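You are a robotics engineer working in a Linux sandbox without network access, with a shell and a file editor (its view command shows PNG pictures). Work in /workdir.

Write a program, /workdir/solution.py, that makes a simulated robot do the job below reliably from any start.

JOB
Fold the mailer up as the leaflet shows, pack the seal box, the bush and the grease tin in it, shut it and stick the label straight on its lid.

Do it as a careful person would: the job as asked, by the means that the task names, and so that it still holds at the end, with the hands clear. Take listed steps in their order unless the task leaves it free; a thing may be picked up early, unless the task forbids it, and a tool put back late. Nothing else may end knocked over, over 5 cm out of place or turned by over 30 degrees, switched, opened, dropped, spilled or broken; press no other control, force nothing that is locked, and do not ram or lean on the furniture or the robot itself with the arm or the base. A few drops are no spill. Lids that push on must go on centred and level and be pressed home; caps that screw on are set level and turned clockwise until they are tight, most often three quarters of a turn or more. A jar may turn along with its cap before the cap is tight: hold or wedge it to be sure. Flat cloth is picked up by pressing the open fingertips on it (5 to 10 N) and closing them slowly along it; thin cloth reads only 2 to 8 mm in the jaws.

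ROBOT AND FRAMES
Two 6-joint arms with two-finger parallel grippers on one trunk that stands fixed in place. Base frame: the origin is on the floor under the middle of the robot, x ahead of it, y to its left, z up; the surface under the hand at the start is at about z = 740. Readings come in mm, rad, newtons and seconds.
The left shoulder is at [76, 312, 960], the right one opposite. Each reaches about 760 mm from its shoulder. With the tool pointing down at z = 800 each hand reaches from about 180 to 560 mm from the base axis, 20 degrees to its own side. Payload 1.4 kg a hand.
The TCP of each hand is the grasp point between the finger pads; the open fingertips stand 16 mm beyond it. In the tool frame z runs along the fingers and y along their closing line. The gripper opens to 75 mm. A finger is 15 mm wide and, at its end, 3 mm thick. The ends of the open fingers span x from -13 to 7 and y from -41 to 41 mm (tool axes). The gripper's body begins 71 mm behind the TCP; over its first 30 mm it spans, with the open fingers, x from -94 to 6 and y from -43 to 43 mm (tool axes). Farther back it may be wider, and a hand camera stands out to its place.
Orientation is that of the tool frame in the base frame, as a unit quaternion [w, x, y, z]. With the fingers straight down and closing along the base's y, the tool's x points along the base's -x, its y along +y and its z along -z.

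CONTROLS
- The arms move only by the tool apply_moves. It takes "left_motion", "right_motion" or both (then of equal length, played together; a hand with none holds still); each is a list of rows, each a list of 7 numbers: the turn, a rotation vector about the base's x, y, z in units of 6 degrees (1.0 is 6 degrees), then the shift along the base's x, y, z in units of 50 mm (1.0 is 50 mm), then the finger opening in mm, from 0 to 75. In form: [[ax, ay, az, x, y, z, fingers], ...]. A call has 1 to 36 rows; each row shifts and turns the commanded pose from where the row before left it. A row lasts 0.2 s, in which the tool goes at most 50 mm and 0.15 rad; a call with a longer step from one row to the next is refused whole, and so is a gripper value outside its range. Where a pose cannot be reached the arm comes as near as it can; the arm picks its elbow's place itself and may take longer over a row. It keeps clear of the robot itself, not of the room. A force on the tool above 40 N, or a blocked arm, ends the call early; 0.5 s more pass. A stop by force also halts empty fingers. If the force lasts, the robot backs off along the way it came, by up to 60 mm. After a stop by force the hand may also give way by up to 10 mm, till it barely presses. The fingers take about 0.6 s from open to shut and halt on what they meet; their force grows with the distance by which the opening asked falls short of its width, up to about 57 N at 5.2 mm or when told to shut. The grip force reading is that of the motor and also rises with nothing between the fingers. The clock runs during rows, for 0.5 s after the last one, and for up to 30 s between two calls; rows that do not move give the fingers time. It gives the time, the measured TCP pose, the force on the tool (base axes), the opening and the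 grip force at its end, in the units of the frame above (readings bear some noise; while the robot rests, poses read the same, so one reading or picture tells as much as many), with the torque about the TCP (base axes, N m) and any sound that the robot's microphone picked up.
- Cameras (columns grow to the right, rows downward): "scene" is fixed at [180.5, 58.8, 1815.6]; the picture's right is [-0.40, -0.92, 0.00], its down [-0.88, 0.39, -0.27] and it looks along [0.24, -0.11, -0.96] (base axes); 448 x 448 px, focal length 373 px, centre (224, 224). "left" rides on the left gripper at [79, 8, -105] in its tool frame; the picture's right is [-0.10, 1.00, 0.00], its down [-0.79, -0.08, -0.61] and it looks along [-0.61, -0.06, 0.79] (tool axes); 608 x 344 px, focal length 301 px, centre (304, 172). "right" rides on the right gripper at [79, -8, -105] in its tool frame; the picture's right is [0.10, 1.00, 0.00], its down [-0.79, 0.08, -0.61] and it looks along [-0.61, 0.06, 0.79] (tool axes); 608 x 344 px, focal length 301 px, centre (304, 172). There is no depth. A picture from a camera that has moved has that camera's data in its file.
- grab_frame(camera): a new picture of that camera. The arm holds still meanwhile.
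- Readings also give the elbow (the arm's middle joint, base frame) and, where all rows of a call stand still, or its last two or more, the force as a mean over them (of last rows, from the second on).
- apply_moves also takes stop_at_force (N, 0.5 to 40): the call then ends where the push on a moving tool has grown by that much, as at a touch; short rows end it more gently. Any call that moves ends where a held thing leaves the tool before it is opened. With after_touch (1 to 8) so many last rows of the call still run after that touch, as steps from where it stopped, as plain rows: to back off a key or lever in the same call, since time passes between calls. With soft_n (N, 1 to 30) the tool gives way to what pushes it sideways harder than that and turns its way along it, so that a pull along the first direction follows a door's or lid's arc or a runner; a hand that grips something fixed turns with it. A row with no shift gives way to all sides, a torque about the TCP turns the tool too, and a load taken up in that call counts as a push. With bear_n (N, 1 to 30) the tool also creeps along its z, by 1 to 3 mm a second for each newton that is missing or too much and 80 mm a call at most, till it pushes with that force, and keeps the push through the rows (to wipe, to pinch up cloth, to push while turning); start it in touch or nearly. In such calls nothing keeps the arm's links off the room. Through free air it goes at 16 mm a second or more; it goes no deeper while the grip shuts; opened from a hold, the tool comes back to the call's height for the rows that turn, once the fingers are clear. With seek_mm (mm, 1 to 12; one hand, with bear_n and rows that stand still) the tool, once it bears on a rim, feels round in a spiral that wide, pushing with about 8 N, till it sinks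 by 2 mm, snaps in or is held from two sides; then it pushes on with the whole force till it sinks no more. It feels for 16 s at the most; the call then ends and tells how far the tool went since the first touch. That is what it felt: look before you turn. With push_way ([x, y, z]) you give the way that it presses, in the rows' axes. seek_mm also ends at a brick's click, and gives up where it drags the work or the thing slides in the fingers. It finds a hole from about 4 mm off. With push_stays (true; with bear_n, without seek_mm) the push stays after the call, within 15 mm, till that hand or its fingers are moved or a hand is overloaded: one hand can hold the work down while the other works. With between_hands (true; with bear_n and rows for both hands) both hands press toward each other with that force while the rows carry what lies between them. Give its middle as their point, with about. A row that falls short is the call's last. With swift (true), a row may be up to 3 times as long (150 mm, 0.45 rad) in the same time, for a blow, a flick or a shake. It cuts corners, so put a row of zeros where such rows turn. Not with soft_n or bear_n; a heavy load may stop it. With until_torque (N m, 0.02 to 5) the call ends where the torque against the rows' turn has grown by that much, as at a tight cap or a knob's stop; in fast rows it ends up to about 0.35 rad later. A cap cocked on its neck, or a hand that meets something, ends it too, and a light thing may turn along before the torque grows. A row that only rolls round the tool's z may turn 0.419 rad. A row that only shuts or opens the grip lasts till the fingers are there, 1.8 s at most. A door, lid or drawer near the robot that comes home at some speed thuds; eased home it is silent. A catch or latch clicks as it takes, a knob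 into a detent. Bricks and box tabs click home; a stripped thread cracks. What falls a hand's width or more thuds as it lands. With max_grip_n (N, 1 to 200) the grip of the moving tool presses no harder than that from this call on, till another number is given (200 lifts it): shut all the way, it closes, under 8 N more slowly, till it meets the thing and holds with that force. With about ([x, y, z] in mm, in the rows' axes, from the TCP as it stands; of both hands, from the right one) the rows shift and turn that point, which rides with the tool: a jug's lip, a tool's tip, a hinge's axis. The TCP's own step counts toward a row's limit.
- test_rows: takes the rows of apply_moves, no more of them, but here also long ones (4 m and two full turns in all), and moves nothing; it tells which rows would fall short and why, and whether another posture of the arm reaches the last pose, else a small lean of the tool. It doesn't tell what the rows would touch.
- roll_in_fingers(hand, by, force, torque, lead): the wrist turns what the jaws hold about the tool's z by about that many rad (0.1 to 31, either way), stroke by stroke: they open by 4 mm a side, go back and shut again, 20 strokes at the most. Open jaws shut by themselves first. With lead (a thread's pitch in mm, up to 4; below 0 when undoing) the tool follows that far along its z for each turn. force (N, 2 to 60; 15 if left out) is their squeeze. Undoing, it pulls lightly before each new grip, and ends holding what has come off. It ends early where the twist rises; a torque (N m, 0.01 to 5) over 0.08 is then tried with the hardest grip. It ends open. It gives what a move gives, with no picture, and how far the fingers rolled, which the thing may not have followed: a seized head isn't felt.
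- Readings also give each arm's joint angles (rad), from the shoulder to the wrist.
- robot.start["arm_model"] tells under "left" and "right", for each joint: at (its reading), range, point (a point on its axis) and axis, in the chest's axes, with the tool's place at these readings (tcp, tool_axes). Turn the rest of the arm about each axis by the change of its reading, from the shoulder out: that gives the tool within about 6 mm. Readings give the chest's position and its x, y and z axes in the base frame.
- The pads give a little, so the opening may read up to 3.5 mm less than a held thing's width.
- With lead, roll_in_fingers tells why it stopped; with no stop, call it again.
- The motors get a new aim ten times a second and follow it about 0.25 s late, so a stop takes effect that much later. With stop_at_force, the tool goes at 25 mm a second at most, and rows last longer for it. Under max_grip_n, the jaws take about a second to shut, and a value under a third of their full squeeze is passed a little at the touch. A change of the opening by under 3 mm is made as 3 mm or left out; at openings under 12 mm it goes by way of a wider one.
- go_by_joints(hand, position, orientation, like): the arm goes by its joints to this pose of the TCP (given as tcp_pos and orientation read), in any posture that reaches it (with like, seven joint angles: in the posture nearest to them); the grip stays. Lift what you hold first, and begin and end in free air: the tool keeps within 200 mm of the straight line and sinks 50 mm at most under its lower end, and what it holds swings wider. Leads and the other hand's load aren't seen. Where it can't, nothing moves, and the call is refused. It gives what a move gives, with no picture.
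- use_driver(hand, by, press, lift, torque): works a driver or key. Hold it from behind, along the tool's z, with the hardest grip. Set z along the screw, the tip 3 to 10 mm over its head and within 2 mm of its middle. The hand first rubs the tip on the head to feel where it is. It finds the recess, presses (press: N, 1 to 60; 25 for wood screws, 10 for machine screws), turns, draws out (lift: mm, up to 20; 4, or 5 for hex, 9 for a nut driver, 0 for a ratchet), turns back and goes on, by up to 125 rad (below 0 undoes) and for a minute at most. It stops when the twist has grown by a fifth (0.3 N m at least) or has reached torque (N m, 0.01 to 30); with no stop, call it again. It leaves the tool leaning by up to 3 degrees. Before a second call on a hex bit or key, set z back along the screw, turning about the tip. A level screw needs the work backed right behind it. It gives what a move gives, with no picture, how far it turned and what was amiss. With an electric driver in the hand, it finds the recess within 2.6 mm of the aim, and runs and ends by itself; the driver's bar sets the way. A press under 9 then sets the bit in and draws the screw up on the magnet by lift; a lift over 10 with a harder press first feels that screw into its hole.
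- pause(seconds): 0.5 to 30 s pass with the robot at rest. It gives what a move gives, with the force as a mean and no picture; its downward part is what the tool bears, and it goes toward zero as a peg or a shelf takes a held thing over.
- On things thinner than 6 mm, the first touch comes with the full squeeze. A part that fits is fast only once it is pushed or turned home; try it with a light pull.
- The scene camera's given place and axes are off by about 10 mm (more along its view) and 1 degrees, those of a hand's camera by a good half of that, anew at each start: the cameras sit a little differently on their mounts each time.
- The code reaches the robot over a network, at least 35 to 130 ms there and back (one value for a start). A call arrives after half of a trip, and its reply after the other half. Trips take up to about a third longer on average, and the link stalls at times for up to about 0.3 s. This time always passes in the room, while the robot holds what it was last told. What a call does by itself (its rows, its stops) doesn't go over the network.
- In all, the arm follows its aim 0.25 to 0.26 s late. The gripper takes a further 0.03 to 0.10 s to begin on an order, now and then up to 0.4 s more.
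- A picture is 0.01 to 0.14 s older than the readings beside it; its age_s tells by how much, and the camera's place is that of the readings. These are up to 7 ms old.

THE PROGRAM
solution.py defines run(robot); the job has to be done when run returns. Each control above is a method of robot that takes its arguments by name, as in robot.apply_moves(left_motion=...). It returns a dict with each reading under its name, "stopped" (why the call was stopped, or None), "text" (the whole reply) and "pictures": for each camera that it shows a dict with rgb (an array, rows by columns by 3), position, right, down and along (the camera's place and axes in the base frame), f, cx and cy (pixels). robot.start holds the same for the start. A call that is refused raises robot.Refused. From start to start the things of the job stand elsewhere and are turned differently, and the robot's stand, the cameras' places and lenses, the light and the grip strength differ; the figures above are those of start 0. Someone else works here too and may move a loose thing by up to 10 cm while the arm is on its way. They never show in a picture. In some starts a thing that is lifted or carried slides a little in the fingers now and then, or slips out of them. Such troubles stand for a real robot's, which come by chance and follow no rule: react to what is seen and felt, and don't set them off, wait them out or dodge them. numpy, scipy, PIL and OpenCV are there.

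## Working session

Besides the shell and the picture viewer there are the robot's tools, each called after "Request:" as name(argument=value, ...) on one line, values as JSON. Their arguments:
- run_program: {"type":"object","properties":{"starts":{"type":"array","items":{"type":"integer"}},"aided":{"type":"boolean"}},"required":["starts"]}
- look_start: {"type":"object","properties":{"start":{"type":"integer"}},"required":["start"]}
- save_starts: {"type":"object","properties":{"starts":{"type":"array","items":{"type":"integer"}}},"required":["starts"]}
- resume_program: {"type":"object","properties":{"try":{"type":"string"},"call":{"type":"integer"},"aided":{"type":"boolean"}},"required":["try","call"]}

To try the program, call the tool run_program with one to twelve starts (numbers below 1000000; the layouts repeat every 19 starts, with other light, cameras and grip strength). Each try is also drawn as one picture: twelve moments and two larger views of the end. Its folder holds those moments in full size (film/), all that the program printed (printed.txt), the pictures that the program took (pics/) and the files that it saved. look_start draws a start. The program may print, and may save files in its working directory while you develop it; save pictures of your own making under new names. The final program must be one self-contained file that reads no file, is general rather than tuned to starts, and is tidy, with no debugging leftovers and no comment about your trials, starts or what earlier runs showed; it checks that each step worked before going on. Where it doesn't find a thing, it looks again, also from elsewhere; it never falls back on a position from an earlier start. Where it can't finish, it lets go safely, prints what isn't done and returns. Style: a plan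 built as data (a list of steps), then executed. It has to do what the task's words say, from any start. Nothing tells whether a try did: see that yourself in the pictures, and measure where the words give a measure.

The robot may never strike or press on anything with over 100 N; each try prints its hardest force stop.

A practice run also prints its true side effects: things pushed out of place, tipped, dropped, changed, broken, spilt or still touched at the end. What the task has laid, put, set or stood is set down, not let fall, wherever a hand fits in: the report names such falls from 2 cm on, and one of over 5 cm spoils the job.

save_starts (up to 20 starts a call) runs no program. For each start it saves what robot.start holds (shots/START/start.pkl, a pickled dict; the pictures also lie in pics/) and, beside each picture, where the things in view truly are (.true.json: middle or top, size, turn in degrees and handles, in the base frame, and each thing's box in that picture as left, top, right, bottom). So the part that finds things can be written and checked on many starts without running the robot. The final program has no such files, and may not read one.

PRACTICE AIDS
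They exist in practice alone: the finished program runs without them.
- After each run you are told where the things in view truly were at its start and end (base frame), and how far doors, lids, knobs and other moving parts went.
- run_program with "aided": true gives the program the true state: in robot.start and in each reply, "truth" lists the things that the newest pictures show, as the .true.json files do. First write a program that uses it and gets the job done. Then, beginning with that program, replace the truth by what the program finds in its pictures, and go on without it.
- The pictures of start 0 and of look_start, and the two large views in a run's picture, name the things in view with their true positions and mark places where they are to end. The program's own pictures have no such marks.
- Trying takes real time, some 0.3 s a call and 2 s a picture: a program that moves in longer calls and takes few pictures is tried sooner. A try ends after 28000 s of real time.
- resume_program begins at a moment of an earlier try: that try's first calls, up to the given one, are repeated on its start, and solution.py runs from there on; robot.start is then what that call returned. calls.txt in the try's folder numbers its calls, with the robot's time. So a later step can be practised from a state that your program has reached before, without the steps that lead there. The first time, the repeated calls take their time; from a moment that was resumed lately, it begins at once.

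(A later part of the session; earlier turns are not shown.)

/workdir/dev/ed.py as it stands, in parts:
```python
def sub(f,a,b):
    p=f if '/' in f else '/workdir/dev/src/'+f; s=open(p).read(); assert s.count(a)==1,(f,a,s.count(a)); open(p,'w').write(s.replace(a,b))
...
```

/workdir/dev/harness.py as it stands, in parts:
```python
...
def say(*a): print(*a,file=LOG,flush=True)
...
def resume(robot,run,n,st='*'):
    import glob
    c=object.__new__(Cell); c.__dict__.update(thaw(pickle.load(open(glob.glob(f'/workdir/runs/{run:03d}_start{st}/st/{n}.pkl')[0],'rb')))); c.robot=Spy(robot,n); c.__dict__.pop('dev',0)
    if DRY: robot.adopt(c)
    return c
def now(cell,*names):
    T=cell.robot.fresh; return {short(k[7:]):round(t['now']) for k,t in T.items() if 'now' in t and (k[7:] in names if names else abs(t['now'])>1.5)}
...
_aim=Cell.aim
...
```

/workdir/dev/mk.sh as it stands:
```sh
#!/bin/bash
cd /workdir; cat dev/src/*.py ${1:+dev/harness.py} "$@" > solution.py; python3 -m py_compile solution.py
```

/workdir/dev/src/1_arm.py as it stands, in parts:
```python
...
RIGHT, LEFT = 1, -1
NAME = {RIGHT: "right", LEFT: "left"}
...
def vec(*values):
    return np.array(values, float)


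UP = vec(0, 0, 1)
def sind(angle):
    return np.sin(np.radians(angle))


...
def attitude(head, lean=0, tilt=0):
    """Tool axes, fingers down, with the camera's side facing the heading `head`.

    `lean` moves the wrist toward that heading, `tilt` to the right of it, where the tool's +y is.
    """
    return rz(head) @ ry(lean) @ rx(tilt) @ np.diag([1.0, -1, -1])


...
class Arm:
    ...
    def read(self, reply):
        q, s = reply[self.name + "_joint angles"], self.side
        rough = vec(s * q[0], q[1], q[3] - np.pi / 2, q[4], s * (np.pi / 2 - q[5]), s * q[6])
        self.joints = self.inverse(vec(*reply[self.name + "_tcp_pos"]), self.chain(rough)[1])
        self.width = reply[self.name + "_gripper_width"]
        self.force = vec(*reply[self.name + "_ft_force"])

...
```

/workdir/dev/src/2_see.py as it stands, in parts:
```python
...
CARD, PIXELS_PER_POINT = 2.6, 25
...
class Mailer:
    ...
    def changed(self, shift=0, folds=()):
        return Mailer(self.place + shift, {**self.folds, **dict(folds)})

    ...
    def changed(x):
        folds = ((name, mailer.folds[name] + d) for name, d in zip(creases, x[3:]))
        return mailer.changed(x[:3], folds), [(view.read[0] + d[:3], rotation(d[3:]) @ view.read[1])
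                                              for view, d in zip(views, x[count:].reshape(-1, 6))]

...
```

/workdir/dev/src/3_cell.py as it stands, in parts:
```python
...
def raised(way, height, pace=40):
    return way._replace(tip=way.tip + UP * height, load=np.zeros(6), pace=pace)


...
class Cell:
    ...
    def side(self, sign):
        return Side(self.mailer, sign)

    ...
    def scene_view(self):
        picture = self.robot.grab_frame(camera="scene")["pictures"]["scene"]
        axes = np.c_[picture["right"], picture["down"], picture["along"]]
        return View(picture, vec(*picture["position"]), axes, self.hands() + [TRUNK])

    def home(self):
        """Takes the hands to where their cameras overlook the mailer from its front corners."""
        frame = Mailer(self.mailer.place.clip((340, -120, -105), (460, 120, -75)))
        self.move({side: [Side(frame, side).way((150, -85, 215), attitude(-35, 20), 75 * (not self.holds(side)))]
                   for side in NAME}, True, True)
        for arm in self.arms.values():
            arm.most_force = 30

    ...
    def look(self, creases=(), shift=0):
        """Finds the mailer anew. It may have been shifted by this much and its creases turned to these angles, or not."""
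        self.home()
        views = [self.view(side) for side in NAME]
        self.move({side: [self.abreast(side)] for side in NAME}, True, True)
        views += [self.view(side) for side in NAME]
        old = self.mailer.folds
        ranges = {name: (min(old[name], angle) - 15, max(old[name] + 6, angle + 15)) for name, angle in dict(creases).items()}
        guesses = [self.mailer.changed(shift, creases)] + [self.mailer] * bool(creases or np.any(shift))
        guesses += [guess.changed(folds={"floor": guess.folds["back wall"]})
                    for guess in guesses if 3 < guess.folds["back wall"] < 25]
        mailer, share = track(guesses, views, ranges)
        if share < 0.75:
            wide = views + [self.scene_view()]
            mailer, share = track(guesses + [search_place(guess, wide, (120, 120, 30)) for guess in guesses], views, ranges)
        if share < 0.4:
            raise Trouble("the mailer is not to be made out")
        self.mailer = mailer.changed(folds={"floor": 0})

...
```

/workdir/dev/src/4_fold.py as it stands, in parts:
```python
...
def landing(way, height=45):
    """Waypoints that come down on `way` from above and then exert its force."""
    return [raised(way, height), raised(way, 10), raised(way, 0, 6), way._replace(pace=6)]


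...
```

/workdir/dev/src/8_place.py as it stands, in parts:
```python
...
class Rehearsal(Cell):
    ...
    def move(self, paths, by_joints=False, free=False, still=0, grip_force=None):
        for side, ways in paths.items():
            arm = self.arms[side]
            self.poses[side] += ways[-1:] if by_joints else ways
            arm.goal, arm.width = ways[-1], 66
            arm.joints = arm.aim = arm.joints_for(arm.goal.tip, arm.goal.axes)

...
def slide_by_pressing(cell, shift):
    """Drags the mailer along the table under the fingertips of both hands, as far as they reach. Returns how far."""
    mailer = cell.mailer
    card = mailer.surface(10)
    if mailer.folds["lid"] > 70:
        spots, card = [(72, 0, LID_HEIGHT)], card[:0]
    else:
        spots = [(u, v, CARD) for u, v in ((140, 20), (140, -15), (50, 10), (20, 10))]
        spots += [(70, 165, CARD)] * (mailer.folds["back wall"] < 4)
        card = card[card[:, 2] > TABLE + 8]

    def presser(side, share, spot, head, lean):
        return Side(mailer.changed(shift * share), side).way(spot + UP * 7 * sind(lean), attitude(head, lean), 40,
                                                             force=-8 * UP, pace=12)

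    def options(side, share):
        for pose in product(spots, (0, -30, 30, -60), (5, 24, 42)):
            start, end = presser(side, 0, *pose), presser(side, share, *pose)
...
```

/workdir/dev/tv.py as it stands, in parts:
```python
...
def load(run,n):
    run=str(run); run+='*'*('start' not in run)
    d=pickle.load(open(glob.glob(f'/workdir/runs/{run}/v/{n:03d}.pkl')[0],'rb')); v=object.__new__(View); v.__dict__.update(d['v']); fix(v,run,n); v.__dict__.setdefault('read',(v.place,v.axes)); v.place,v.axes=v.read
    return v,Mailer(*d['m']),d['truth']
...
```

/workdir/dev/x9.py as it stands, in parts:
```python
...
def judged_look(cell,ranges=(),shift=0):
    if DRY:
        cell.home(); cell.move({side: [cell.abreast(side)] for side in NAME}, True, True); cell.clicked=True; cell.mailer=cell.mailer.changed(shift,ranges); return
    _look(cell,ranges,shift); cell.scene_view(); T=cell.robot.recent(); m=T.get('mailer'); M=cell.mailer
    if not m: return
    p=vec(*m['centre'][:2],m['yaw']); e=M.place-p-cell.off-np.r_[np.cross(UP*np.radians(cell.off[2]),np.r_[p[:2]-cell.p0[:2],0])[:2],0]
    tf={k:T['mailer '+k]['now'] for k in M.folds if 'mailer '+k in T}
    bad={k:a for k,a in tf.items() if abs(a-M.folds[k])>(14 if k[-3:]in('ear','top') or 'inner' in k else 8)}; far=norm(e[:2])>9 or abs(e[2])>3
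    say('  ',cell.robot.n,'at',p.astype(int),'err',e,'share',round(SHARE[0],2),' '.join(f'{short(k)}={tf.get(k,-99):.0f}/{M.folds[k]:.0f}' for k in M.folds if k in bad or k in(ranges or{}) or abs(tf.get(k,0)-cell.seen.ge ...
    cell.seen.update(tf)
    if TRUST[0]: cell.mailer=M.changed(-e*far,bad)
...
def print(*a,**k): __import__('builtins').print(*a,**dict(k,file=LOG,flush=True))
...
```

```bash
cd /workdir && python3 - <<'E'
exec(open('/workdir/dev/ed.py').read())
sub('8_place.py','''        spots += [(70, 165, CARD)] * (mailer.folds["back wall"] < 4)
''','''        if mailer.folds["back wall"] < 4:
            spots.append((70, 165, CARD))
''')
sub('3_cell.py','guesses = [self.mailer.changed(shift, creases)] + [self.mailer] * bool(creases or np.any(shift))','guesses = [self.mailer.changed(shift, creases), self.mailer]')
sub('/workdir/dev/x9.py','cell.mailer=cell.mailer.changed(shift,ranges); return','cell.mailer=cell.mailer.changed(shift+np.random.randn(3)*(2,2,.7),{k:np.float64(a) for k,a in {**cell.mailer.folds,**dict(ranges)}.items()}); return')
E
cat > dev/tc.sh <<'E'
#!/bin/bash
# tc.sh run start from to
awk -v a=$3 -v b=$4 '$1>=a && $1<=b' /workdir/runs/$(printf %03d $1)_start$2/trace.txt | sed -E 's/<[a-z_<>]+:[0-9]+//; s/ cmd 0 0 0//' | grep -E "${G:-.}"
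E
chmod +x dev/tc.sh; dev/tc.sh 72 11 51 56; dev/tc.sh 72 13 51 56; dev/tc.sh 72 11 87 91; G=slide dev/tc.sh 72 3 85 91; G=pinch dev/tc.sh 72 4 113 156
```

```text
51 travel:12 L at -174 -190 86 err 0 0 0 F 1 0 -1 w 68 g 0
53 pick:15 L at -131 -192 40 err 0 1 0 F 1 0 0 w 68 g 0
54 pick:16 L at -130 -194 10 err 1 -2 0 F 1 0 0 w 68 g 0
55 pick:17 L at -130 -195 9 err 1 -2 -1 F 0 0 0 w 0 g 21
56 pick:18 L at -130 -194 45 err 1 -1 1 F 0 -1 1 w 0 g 21
51 travel:12 L at -162 179 89 err 0 -1 1 F 1 3 1 w 69 g 0
53 pick:15 L at -159 182 37 err -1 2 1 F 0 -3 0 w 69 g 0
54 pick:16 L at -159 179 6 err -1 0 0 F 0 0 -1 w 69 g 0
55 pick:17 L at -160 177 4 err -2 -2 -2 F 0 1 0 w 0 g 0
56 pick:18 L at -159 177 38 err -1 -2 -2 F 0 2 1 w 0 g 0
87 pick:16 L at -475 -161 8 err 0 0 2 F 0 0 0 w 48 g 0
88 pick:17 L at -475 -161 6 err 0 0 0 F 1 0 -2 w 26 g 17
89 pick:18 L at -473 -163 40 err 2 -3 -1 F 1 0 1 w 26 g 16
90 travel:12 L at -547 -150 45 err 63 8 -1 F 1 0 0 w 0 g 18
91 travel:12 L at -610 -159 47 err 0 -1 1 F -1 1 1 w 0 g 19
85 slide_by_pressing:30 R at 70 164 4 err 0 -1 -1 cmd 0 0 -8 F 0 2 -12 w 40 g 0
85 slide_by_pressing:30 L at -141 -14 4 err -1 1 0 cmd 0 0 -8 F -1 -1 -14 w 40 g 0
86 slide_by_pressing:32 R at 55 175 3 err 18 -13 -2 cmd -3 2 -8 F -3 3 -13 w 40 g 0
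86 slide_by_pressing:32 L at -149 -16 3 err -1 2 0 cmd -3 -1 -8 F -3 -1 -9 w 40 g 0
87 slide_by_pressing:32 R at -13 218 6 err -16 10 1 cmd -6 4 -8 F 1 0 -1 w 40 g 0
87 slide_by_pressing:32 L at -158 -17 3 err -3 2 0 cmd -3 -1 -8 F -2 -2 -12 w 40 g 0
88 slide_by_pressing:32 R at -20 222 1 err 5 -1 -4 cmd -3 2 -8 F -5 3 -9 w 40 g 0
88 slide_by_pressing:32 L at -160 -19 3 err -2 1 0 cmd -2 -2 -8 F -2 -2 -13 w 40 g 0
89 slide_by_pressing:32 R at -37 228 1 err 6 -3 -5 cmd -4 2 -8 F -6 3 -6 w 40 g 0
89 slide_by_pressing:32 L at -162 -21 3 err -3 0 0 cmd -2 -2 -8 F -1 -1 -10 w 40 g 0
90 slide_by_pressing:32 R at -51 235 2 err -8 4 -4 cmd -5 3 -8 F -5 3 -6 w 40 g 0
90 slide_by_pressing:32 L at -161 -21 3 err -3 0 0 cmd -1 -2 -8 F -1 -2 -12 w 40 g 0
91 slide_by_pressing:36 R at -51 232 0 err -8 2 -5 cmd 0 0 -8 F 3 -1 -10 w 40 g 0
91 slide_by_pressing:36 L at -161 -19 3 err -2 2 0 cmd 0 0 -8 F 0 0 -12 w 40 g 0
114 pinch_up:9 L at -52 -86 -6 err -6 -6 -10 cmd 0 0 -25 F -1 1 -29 w 75 g 0
115 pinch_up:10 L at -53 -86 -6 err -6 -6 -10 cmd 0 0 -25 F -2 2 -28 w 71 g 9
116 pinch_up:14 L at -53 -87 -5 err -7 -6 -11 cmd 0 0 -25 F -1 0 -27 w 71 g 9
117 pinch_up:14 L at -52 -85 0 err -6 -4 -10 cmd 0 0 -25 F -2 2 -27 w 71 g 6
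118 pinch_up:14 L at -50 -76 4 err -4 3 -11 cmd 0 0 -25 F -1 -2 -27 w 54 g 0
119 pinch_up:18 L at -47 -81 86 err -1 1 -1 F 0 -1 1 w 75 g 0
128 pinch_up:5 L at -49 -78 17 err -1 0 -1 F 0 0 -1 w 75 g 0
130 pinch_up:9 L at -53 -86 -4 err -7 -6 -9 cmd 0 0 -25 F -3 -2 -29 w 74 g 0
131 pinch_up:10 L at -53 -87 -5 err -8 -7 -9 cmd 0 0 -25 F -1 0 -28 w 71 g 7
132 pinch_up:14 L at -54 -87 -5 err -8 -7 -12 cmd 0 0 -25 F -2 0 -28 w 70 g 12
133 pinch_up:14 L at -54 -86 -1 err -8 -6 -11 cmd 0 0 -25 F -2 2 -27 w 70 g 10
134 pinch_up:14 L at -53 -83 4 err -6 -4 -10 cmd 0 0 -25 F -1 2 -28 w 69 g 7
135 pinch_up:14 L at -51 -75 6 err -4 3 -12 cmd 0 0 -25 F -2 -2 -27 w 50 g 0
136 pinch_up:18 L at -47 -81 88 err -1 1 -2 F -1 0 1 w 75 g 0
145 pinch_up:5 L at -47 -78 17 err 1 0 0 F 1 0 0 w 75 g 0
147 pinch_up:9 L at -49 -88 -5 err -4 -7 -9 cmd 0 0 -25 F -1 -2 -28 w 75 g 0
148 pinch_up:10 L at -49 -89 -5 err -4 -8 -9 cmd 0 0 -25 F -2 1 -28 w 69 g 8
149 pinch_up:14 L at -50 -88 -4 err -5 -8 -11 cmd 0 0 -25 F -2 1 -26 w 69 g 6
150 pinch_up:14 L at -49 -86 1 err -4 -6 -10 cmd 0 0 -25 F -2 1 -28 w 68 g 12
151 pinch_up:14 L at -49 -84 5 err -3 -5 -9 cmd 0 0 -25 F -2 2 -28 w 68 g 9
152 pinch_up:14 L at -48 -81 9 err -2 -3 -9 cmd 0 0 -25 F -1 0 -28 w 67 g 12
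153 pinch_up:14 L at -48 -78 12 err -2 -2 -9 cmd 0 0 -25 F -2 0 -27 w 66 g 7
154 pinch_up:18 L at -46 -82 92 err 0 -1 -1 F -2 -3 0 w 75 g 0
```

```bash
cd /workdir && python3 - <<'E'
import pickle,glob,os
for r,k,lo,hi in(('11','seal box',45,70),('13','grease tin',45,70)):
  last=None
  for f in sorted(glob.glob(f'/workdir/runs/072_start{r}/v/*.pkl')):
    n=int(os.path.basename(f)[:3]); T=pickle.load(open(f,'rb'))['truth']
    if k in T and lo<=n<=hi: print(r,n,T[k]['centre'],T[k]['yaw'],end='; ')
  print()
E
```

```text
11 46 [242.0, 83.0, 748.0] -127.0; 11 48 [242.0, 83.0, 748.0] -127.0; 11 52 [242.0, 83.0, 748.0] -127.0; 11 59 [332.0, 77.0, 748.0] -129.0; 11 60 [332.0, 77.0, 748.0] -129.0; 11 62 [332.0, 77.0, 748.0] -129.0; 11 63 [332.0, 77.0, 748.0] -129.0; 11 64 [332.0, 77.0, 748.0] -129.0; 11 67 [332.0, 77.0, 748.0] -129.0; 11 69 [332.0, 77.0, 748.0] -129.0; 
13 46 [421.0, 273.0, 749.0] -163.0; 13 48 [421.0, 273.0, 749.0] -163.0; 13 52 [421.0, 273.0, 749.0] -163.0; 13 59 [462.0, 304.0, 749.0] -162.0; 13 60 [462.0, 304.0, 749.0] -162.0; 13 62 [462.0, 304.0, 749.0] -162.0; 13 63 [462.0, 304.0, 749.0] -162.0; 13 64 [462.0, 304.0, 749.0] -162.0; 13 67 [462.0, 304.0, 749.0] -162.0; 13 70 [462.0, 304.0, 749.0] -162.0; 
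```

```bash
cd /workdir && cat > dev/x10.py <<'E'
def trial(cell,side,edge,head,lean,finger,gf,load=25,pre=2.5,top=14):
    arm, frame, axes = cell.arms[side], cell.side(side), attitude(head, lean, pre * finger)
    out = axes[:, 1] * finger
    middle = vec(*edge, 2 + 7 * abs(sind(lean))) + out * (3.5 - 37.5)
    cell.move({side: [raised(frame.way(middle, axes, 75), 40), raised(frame.way(middle, axes, 75), 14, 20)]}, still=1)
    frame = _aim(cell,side); cell.mailer=cell.mailer.changed(np.r_[(frame.origin-cell.mailer.origin)[:2]*.5,0])
    press = frame.way(middle, axes, 75, force=-load * UP)
    press = press._replace(load=np.r_[press.load[:3], np.cross(frame.turn @ -out * 0.018, press.load[:3])])
    cell.move({side: landing(press)[1:]}, still=1, grip_force=gf)
    cell.move({side: [press._replace(grip=0)]}); W=[f'{arm.width:.0f}']
    pin = middle + UP - out * 35
    for angle in (0,top/2,top,top,top):
        way = frame.way(pin, attitude(head, lean, -angle * finger), arm.width, -finger, -load * UP, 15 if angle else 0.8)
        cell.move({side: [way._replace(grip=0)]},still=3*(len(W)>3)); W.append(f'{arm.width:.0f}/{cell.robot.last[arm.name+"_grasp_force"]:.0f}')
        if arm.width < 62: break
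    cell.scene_view(); t=now(cell,'front wall','back wall','right back ear','left back ear')
    clear = frame.way(pin + 14 * UP, attitude(head, lean, -0.8 * angle * finger), 75, -finger, pace=15)
    cell.move({side: [way._replace(grip=75)] * 3 + [way._replace(grip=75, load=np.zeros(6)), clear, raised(clear, 30)]},grip_force=200)
    say(NAME[side][0],'h',head,'l',lean,'gf',gf,'load',load,'pre',pre,':',*W,t)
@guard
def run(robot):
    c=resume(robot,72,110,4); c.home()
    for h,l,gf,pre in((3,3,10,2.5),(3,3,16,2.5),(7,3,10,2.5),(7,3,16,2.5),(7,6,13,2.5),(-5,-3,13,2.5),(0,3,13,5),(3,3,20,2.5)):
        trial(c,LEFT,(50,-112.5),h,l,1,gf,pre=pre)
E
dev/mk.sh dev/x10.py
```

```text
(no output)
```

Request:
resume_program(try="runs/072_start4", call=110, aided=true)

```text
start 4: the program ran to its end; ended at 434 s after 82 calls; force stops 0; side effects: none; picture: runs/073_start4/film.png
truly, at the start (base frame, mm): mailer middle [431.0, 57.0, 741.0], turned -80.0 degrees; seal box middle [625.0, 282.0, 748.0], turned -85.0 degrees; mailer inside top [435.0, 58.0, 743.0], turned -80.0 degrees; bush middle [502.0, 363.0, 749.0], turned -80.0 degrees; grease tin middle [606.0, 395.0, 749.0], turned 91.0 degrees; label middle [601.0, -332.0, 815.0], turned -90.0 degrees; mailer left inner wall middle [398.0, 240.0, 741.0], turned to 0.0 degrees (shut 90.0, open 0.0); mailer left wall top middle [403.0, 208.0, 741.0], turned to 0.0 degrees (shut 90.0, open 0.0); mailer right front ear middle [371.0, -67.0, 741.0], turned to -0.0 degrees (shut 90.0, open 0.0); mailer left outer wall middle [409.0, 176.0, 741.0], turned to -0.0 degrees (shut 90.0, open 0.0); mailer front wall middle [350.0, 42.0, 741.0], turned to 0.0 degrees (shut 90.0, open 0.0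); mailer left front ear middle [330.0, 151.0, 741.0], turned to -0.0 degrees (shut 90.0, open 0.0); mailer left back ear middle [492.0, 181.0, 741.0], turned to 0.0 degrees (shut 90.0, open 0.0); mailer right outer wall middle [453.0, -61.0, 741.0], turned to -0.0 degrees (shut 90.0, open 0.0); mailer right wall top middle [459.0, -94.0, 741.0], turned to 0.0 degrees (shut 90.0, open 0.0); mailer right inner wall middle [465.0, -125.0, 741.0], turned to 0.0 degrees (shut 90.0, open 0.0)
truly, at the end (base frame, mm): mailer middle [417.0, 59.0, 741.0], turned -79.0 degrees; seal box middle [426.0, 444.0, 748.0], turned 24.0 degrees; mailer inside top [421.0, 59.0, 743.0], turned -79.0 degrees; bush middle [502.0, 363.0, 749.0], turned -80.0 degrees; grease tin middle [606.0, 395.0, 749.0], turned 91.0 degrees; label middle [601.0, -332.0, 815.0], turned -90.0 degrees; mailer front wall middle [336.0, 43.0, 749.0], turned to 14.8 degrees (shut 90.0, open 0.0); mailer left front ear middle [316.0, 152.0, 749.0], turned to 0.1 degrees (shut 90.0, open 0.0); mailer left outer wall middle [394.0, 177.0, 742.0], turned to 0.1 degrees (shut 90.0, open 0.0); mailer back wall middle [477.0, 70.0, 770.0], turned to 76.8 degrees (shut 90.0, open 0.0); mailer right front ear middle [359.0, -66.0, 749.0], turned to 0.1 degrees (shut 90.0, open 0.0); mailer left back ear middle [455.0, 179.0, 769.0], turned to 0.4 degrees (shut 90.0, open 0.0); mailer lid middle [494.0, 74.0, 850.0], turned to 1.0 degrees (shut 90.0, open 0.0); mailer left lid wing middle [471.0, 172.0, 851.0], turned to 9.9 degrees (shut 90.0, open 0.0); mailer right outer wall middle [440.0, -60.0, 742.0], turned to 0.1 degrees (shut 90.0, open 0.0); mailer right lid wing middle [514.0, -25.0, 851.0], turned to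 -0.0 degrees (shut 90.0, open 0.0)
truly, parts that move: mailer left inner wall turns from 90 (shut) to 0 (open) degrees: 0 at the start, 0 to 0 on the way, 0 at the end; mailer left wall top turns from 90 (shut) to 0 (open) degrees: 0 at the start, 0 to 0.4 on the way, 0.3 at the end; mailer right front ear turns from 90 (shut) to 0 (open) degrees: -0 at the start, -0 to 0.1 on the way, 0.1 at the end; mailer left outer wall turns from 90 (shut) to 0 (open) degrees: -0 at the start, -0.4 to 0.3 on the way, 0.1 at the end; mailer front wall turns from 90 (shut) to 0 (open) degrees: 0 at the start, 0 to 32.5 on the way, 14.8 at the end; mailer left front ear turns from 90 (shut) to 0 (open) degrees: -0 at the start, -0 to 0.1 on the way, 0.1 at the end; mailer left back ear turns from 90 (shut) to 0 (open) degrees: 0 at the start, -3.6 to 17.8 on the way, 0.4 at the end; mailer right outer wall turns from 90 (shut) to 0 (open) degrees: -0 at the start, -0 to 0.1 on the way, 0.1 at the end
```

```bash
cd /workdir && cut -c1-150 runs/073_start4/log.txt
```

```text
l h 3 l 3 gf 10 load 25 pre 2.5 : 71 71/12 71/10 70/7 70/7 70/6 {'fw': 19, 'bw': 80, 'lbe': 0}
l h 3 l 3 gf 16 load 25 pre 2.5 : 69 69/13 68/10 67/15 67/15 67/14 {'fw': 24, 'bw': 79, 'lbe': 0}
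l h 7 l 3 gf 10 load 25 pre 2.5 : 68 67/10 67/8 63/8 63/6 63/7 {'fw': 27, 'bw': 78, 'lbe': 0}
l h 7 l 3 gf 16 load 25 pre 2.5 : 66 66/13 66/9 65/13 65/13 65/13 {'fw': 30, 'bw': 78, 'lbe': 0, 'rbe': -1}
l h 7 l 6 gf 13 load 25 pre 2.5 : 66 66/9 66/16 65/11 65/11 65/11 {'fw': 31, 'bw': 78, 'lbe': 0}
l h -5 l -3 gf 13 load 25 pre 2.5 : 70 69/11 68/17 68/10 68/10 68/11 {'fw': 32, 'bw': 78, 'lbe': 0}
l h 0 l 3 gf 13 load 25 pre 5 : 55 55/13 {'fw': 20, 'bw': 77, 'lbe': 0}
l h 3 l 3 gf 20 load 25 pre 2.5 : 63 62/17 62/16 {'fw': 26, 'bw': 77, 'lbe': 0}
```

```bash
cd /workdir && for s in 6 2 3 5 7; do G='pinch_up:1[04]' dev/tc.sh 72 $s 60 125 | awk '{printf "%s%s/%s ", ($2=="pinch_up:10"?"| ":""), $(NF-2), $NF}'; echo; done; G='pinch_up:10' dev/tc.sh 72 6 60 125
```

```text
| 68/9 68/8 64/6 45/0 | 67/8 67/7 64/7 48/0 | 69/6 69/11 68/9 68/10 66/8 61/6 
| 70/8 69/7 69/11 68/7 66/8 61/5 
| 71/8 70/8 70/20 69/6 67/8 65/6 
| 72/12 72/11 71/9 70/8 68/9 66/6 
| 70/6 69/11 69/9 68/10 66/8 64/6 
76 pinch_up:10 R at 91 76 -1 err 1 -2 -5 cmd 0 0 -25 F 1 -2 -30 w 68 g 9
92 pinch_up:10 R at 91 78 -1 err 1 -1 -6 cmd 0 0 -25 F 2 1 -28 w 67 g 8
108 pinch_up:10 R at 92 77 -2 err 1 -2 -6 cmd 0 0 -25 F 2 -1 -29 w 69 g 6
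```

```bash
cd /workdir; ls dev dev/src; wc -l dev/src/*; cat dev/mk.sh; ls runs | tail -12
```

```text
dev:
L.py
ba.py
base.py
colfit.py
crop.py
cu.py
dp.py
dry.py
dryall.sh
ds.py
e1.py
e10.py
e11.py
e12.py
e2.py
e3.py
e4.py
e5.py
e6.py
e7.py
e8.py
e9.py
ed.py
err.py
err2.py
fake.py
fing.py
harness.py
hs.py
hv.py
kin.py
kin0.py
last.sh
lg.py
lib.py
mk.sh
off.py
ops.py
rc.py
reach.py
rect.py
rect2.py
rig.py
room.pkl
sheet.py
src
src_067
stiff.py
t1.py
tc.sh
tips.py
top.py
tr.py
tv.py
x1.py
x10.py
x2.py
x3.py
x4.py
x5.py
x6.py
x7.py
x8.py
x9.py
zoom.py

dev/src:
1_arm.py
2_see.py
2_things.py
3_cell.py
4_fold.py
5_lid.py
6_pack.py
7_label.py
8_place.py
9_plan.py
   311 dev/src/1_arm.py
   414 dev/src/2_see.py
   168 dev/src/2_things.py
   280 dev/src/3_cell.py
   310 dev/src/4_fold.py
   128 dev/src/5_lid.py
   176 dev/src/6_pack.py
   153 dev/src/7_label.py
   202 dev/src/8_place.py
   116 dev/src/9_plan.py
  2258 total
#!/bin/bash
cd /workdir; cat dev/src/*.py ${1:+dev/harness.py} "$@" > solution.py; python3 -m py_compile solution.py
069_start2
070_start7
071_start16
072_start11
072_start13
072_start2
072_start3
072_start4
072_start5
072_start6
072_start7
073_start4
```

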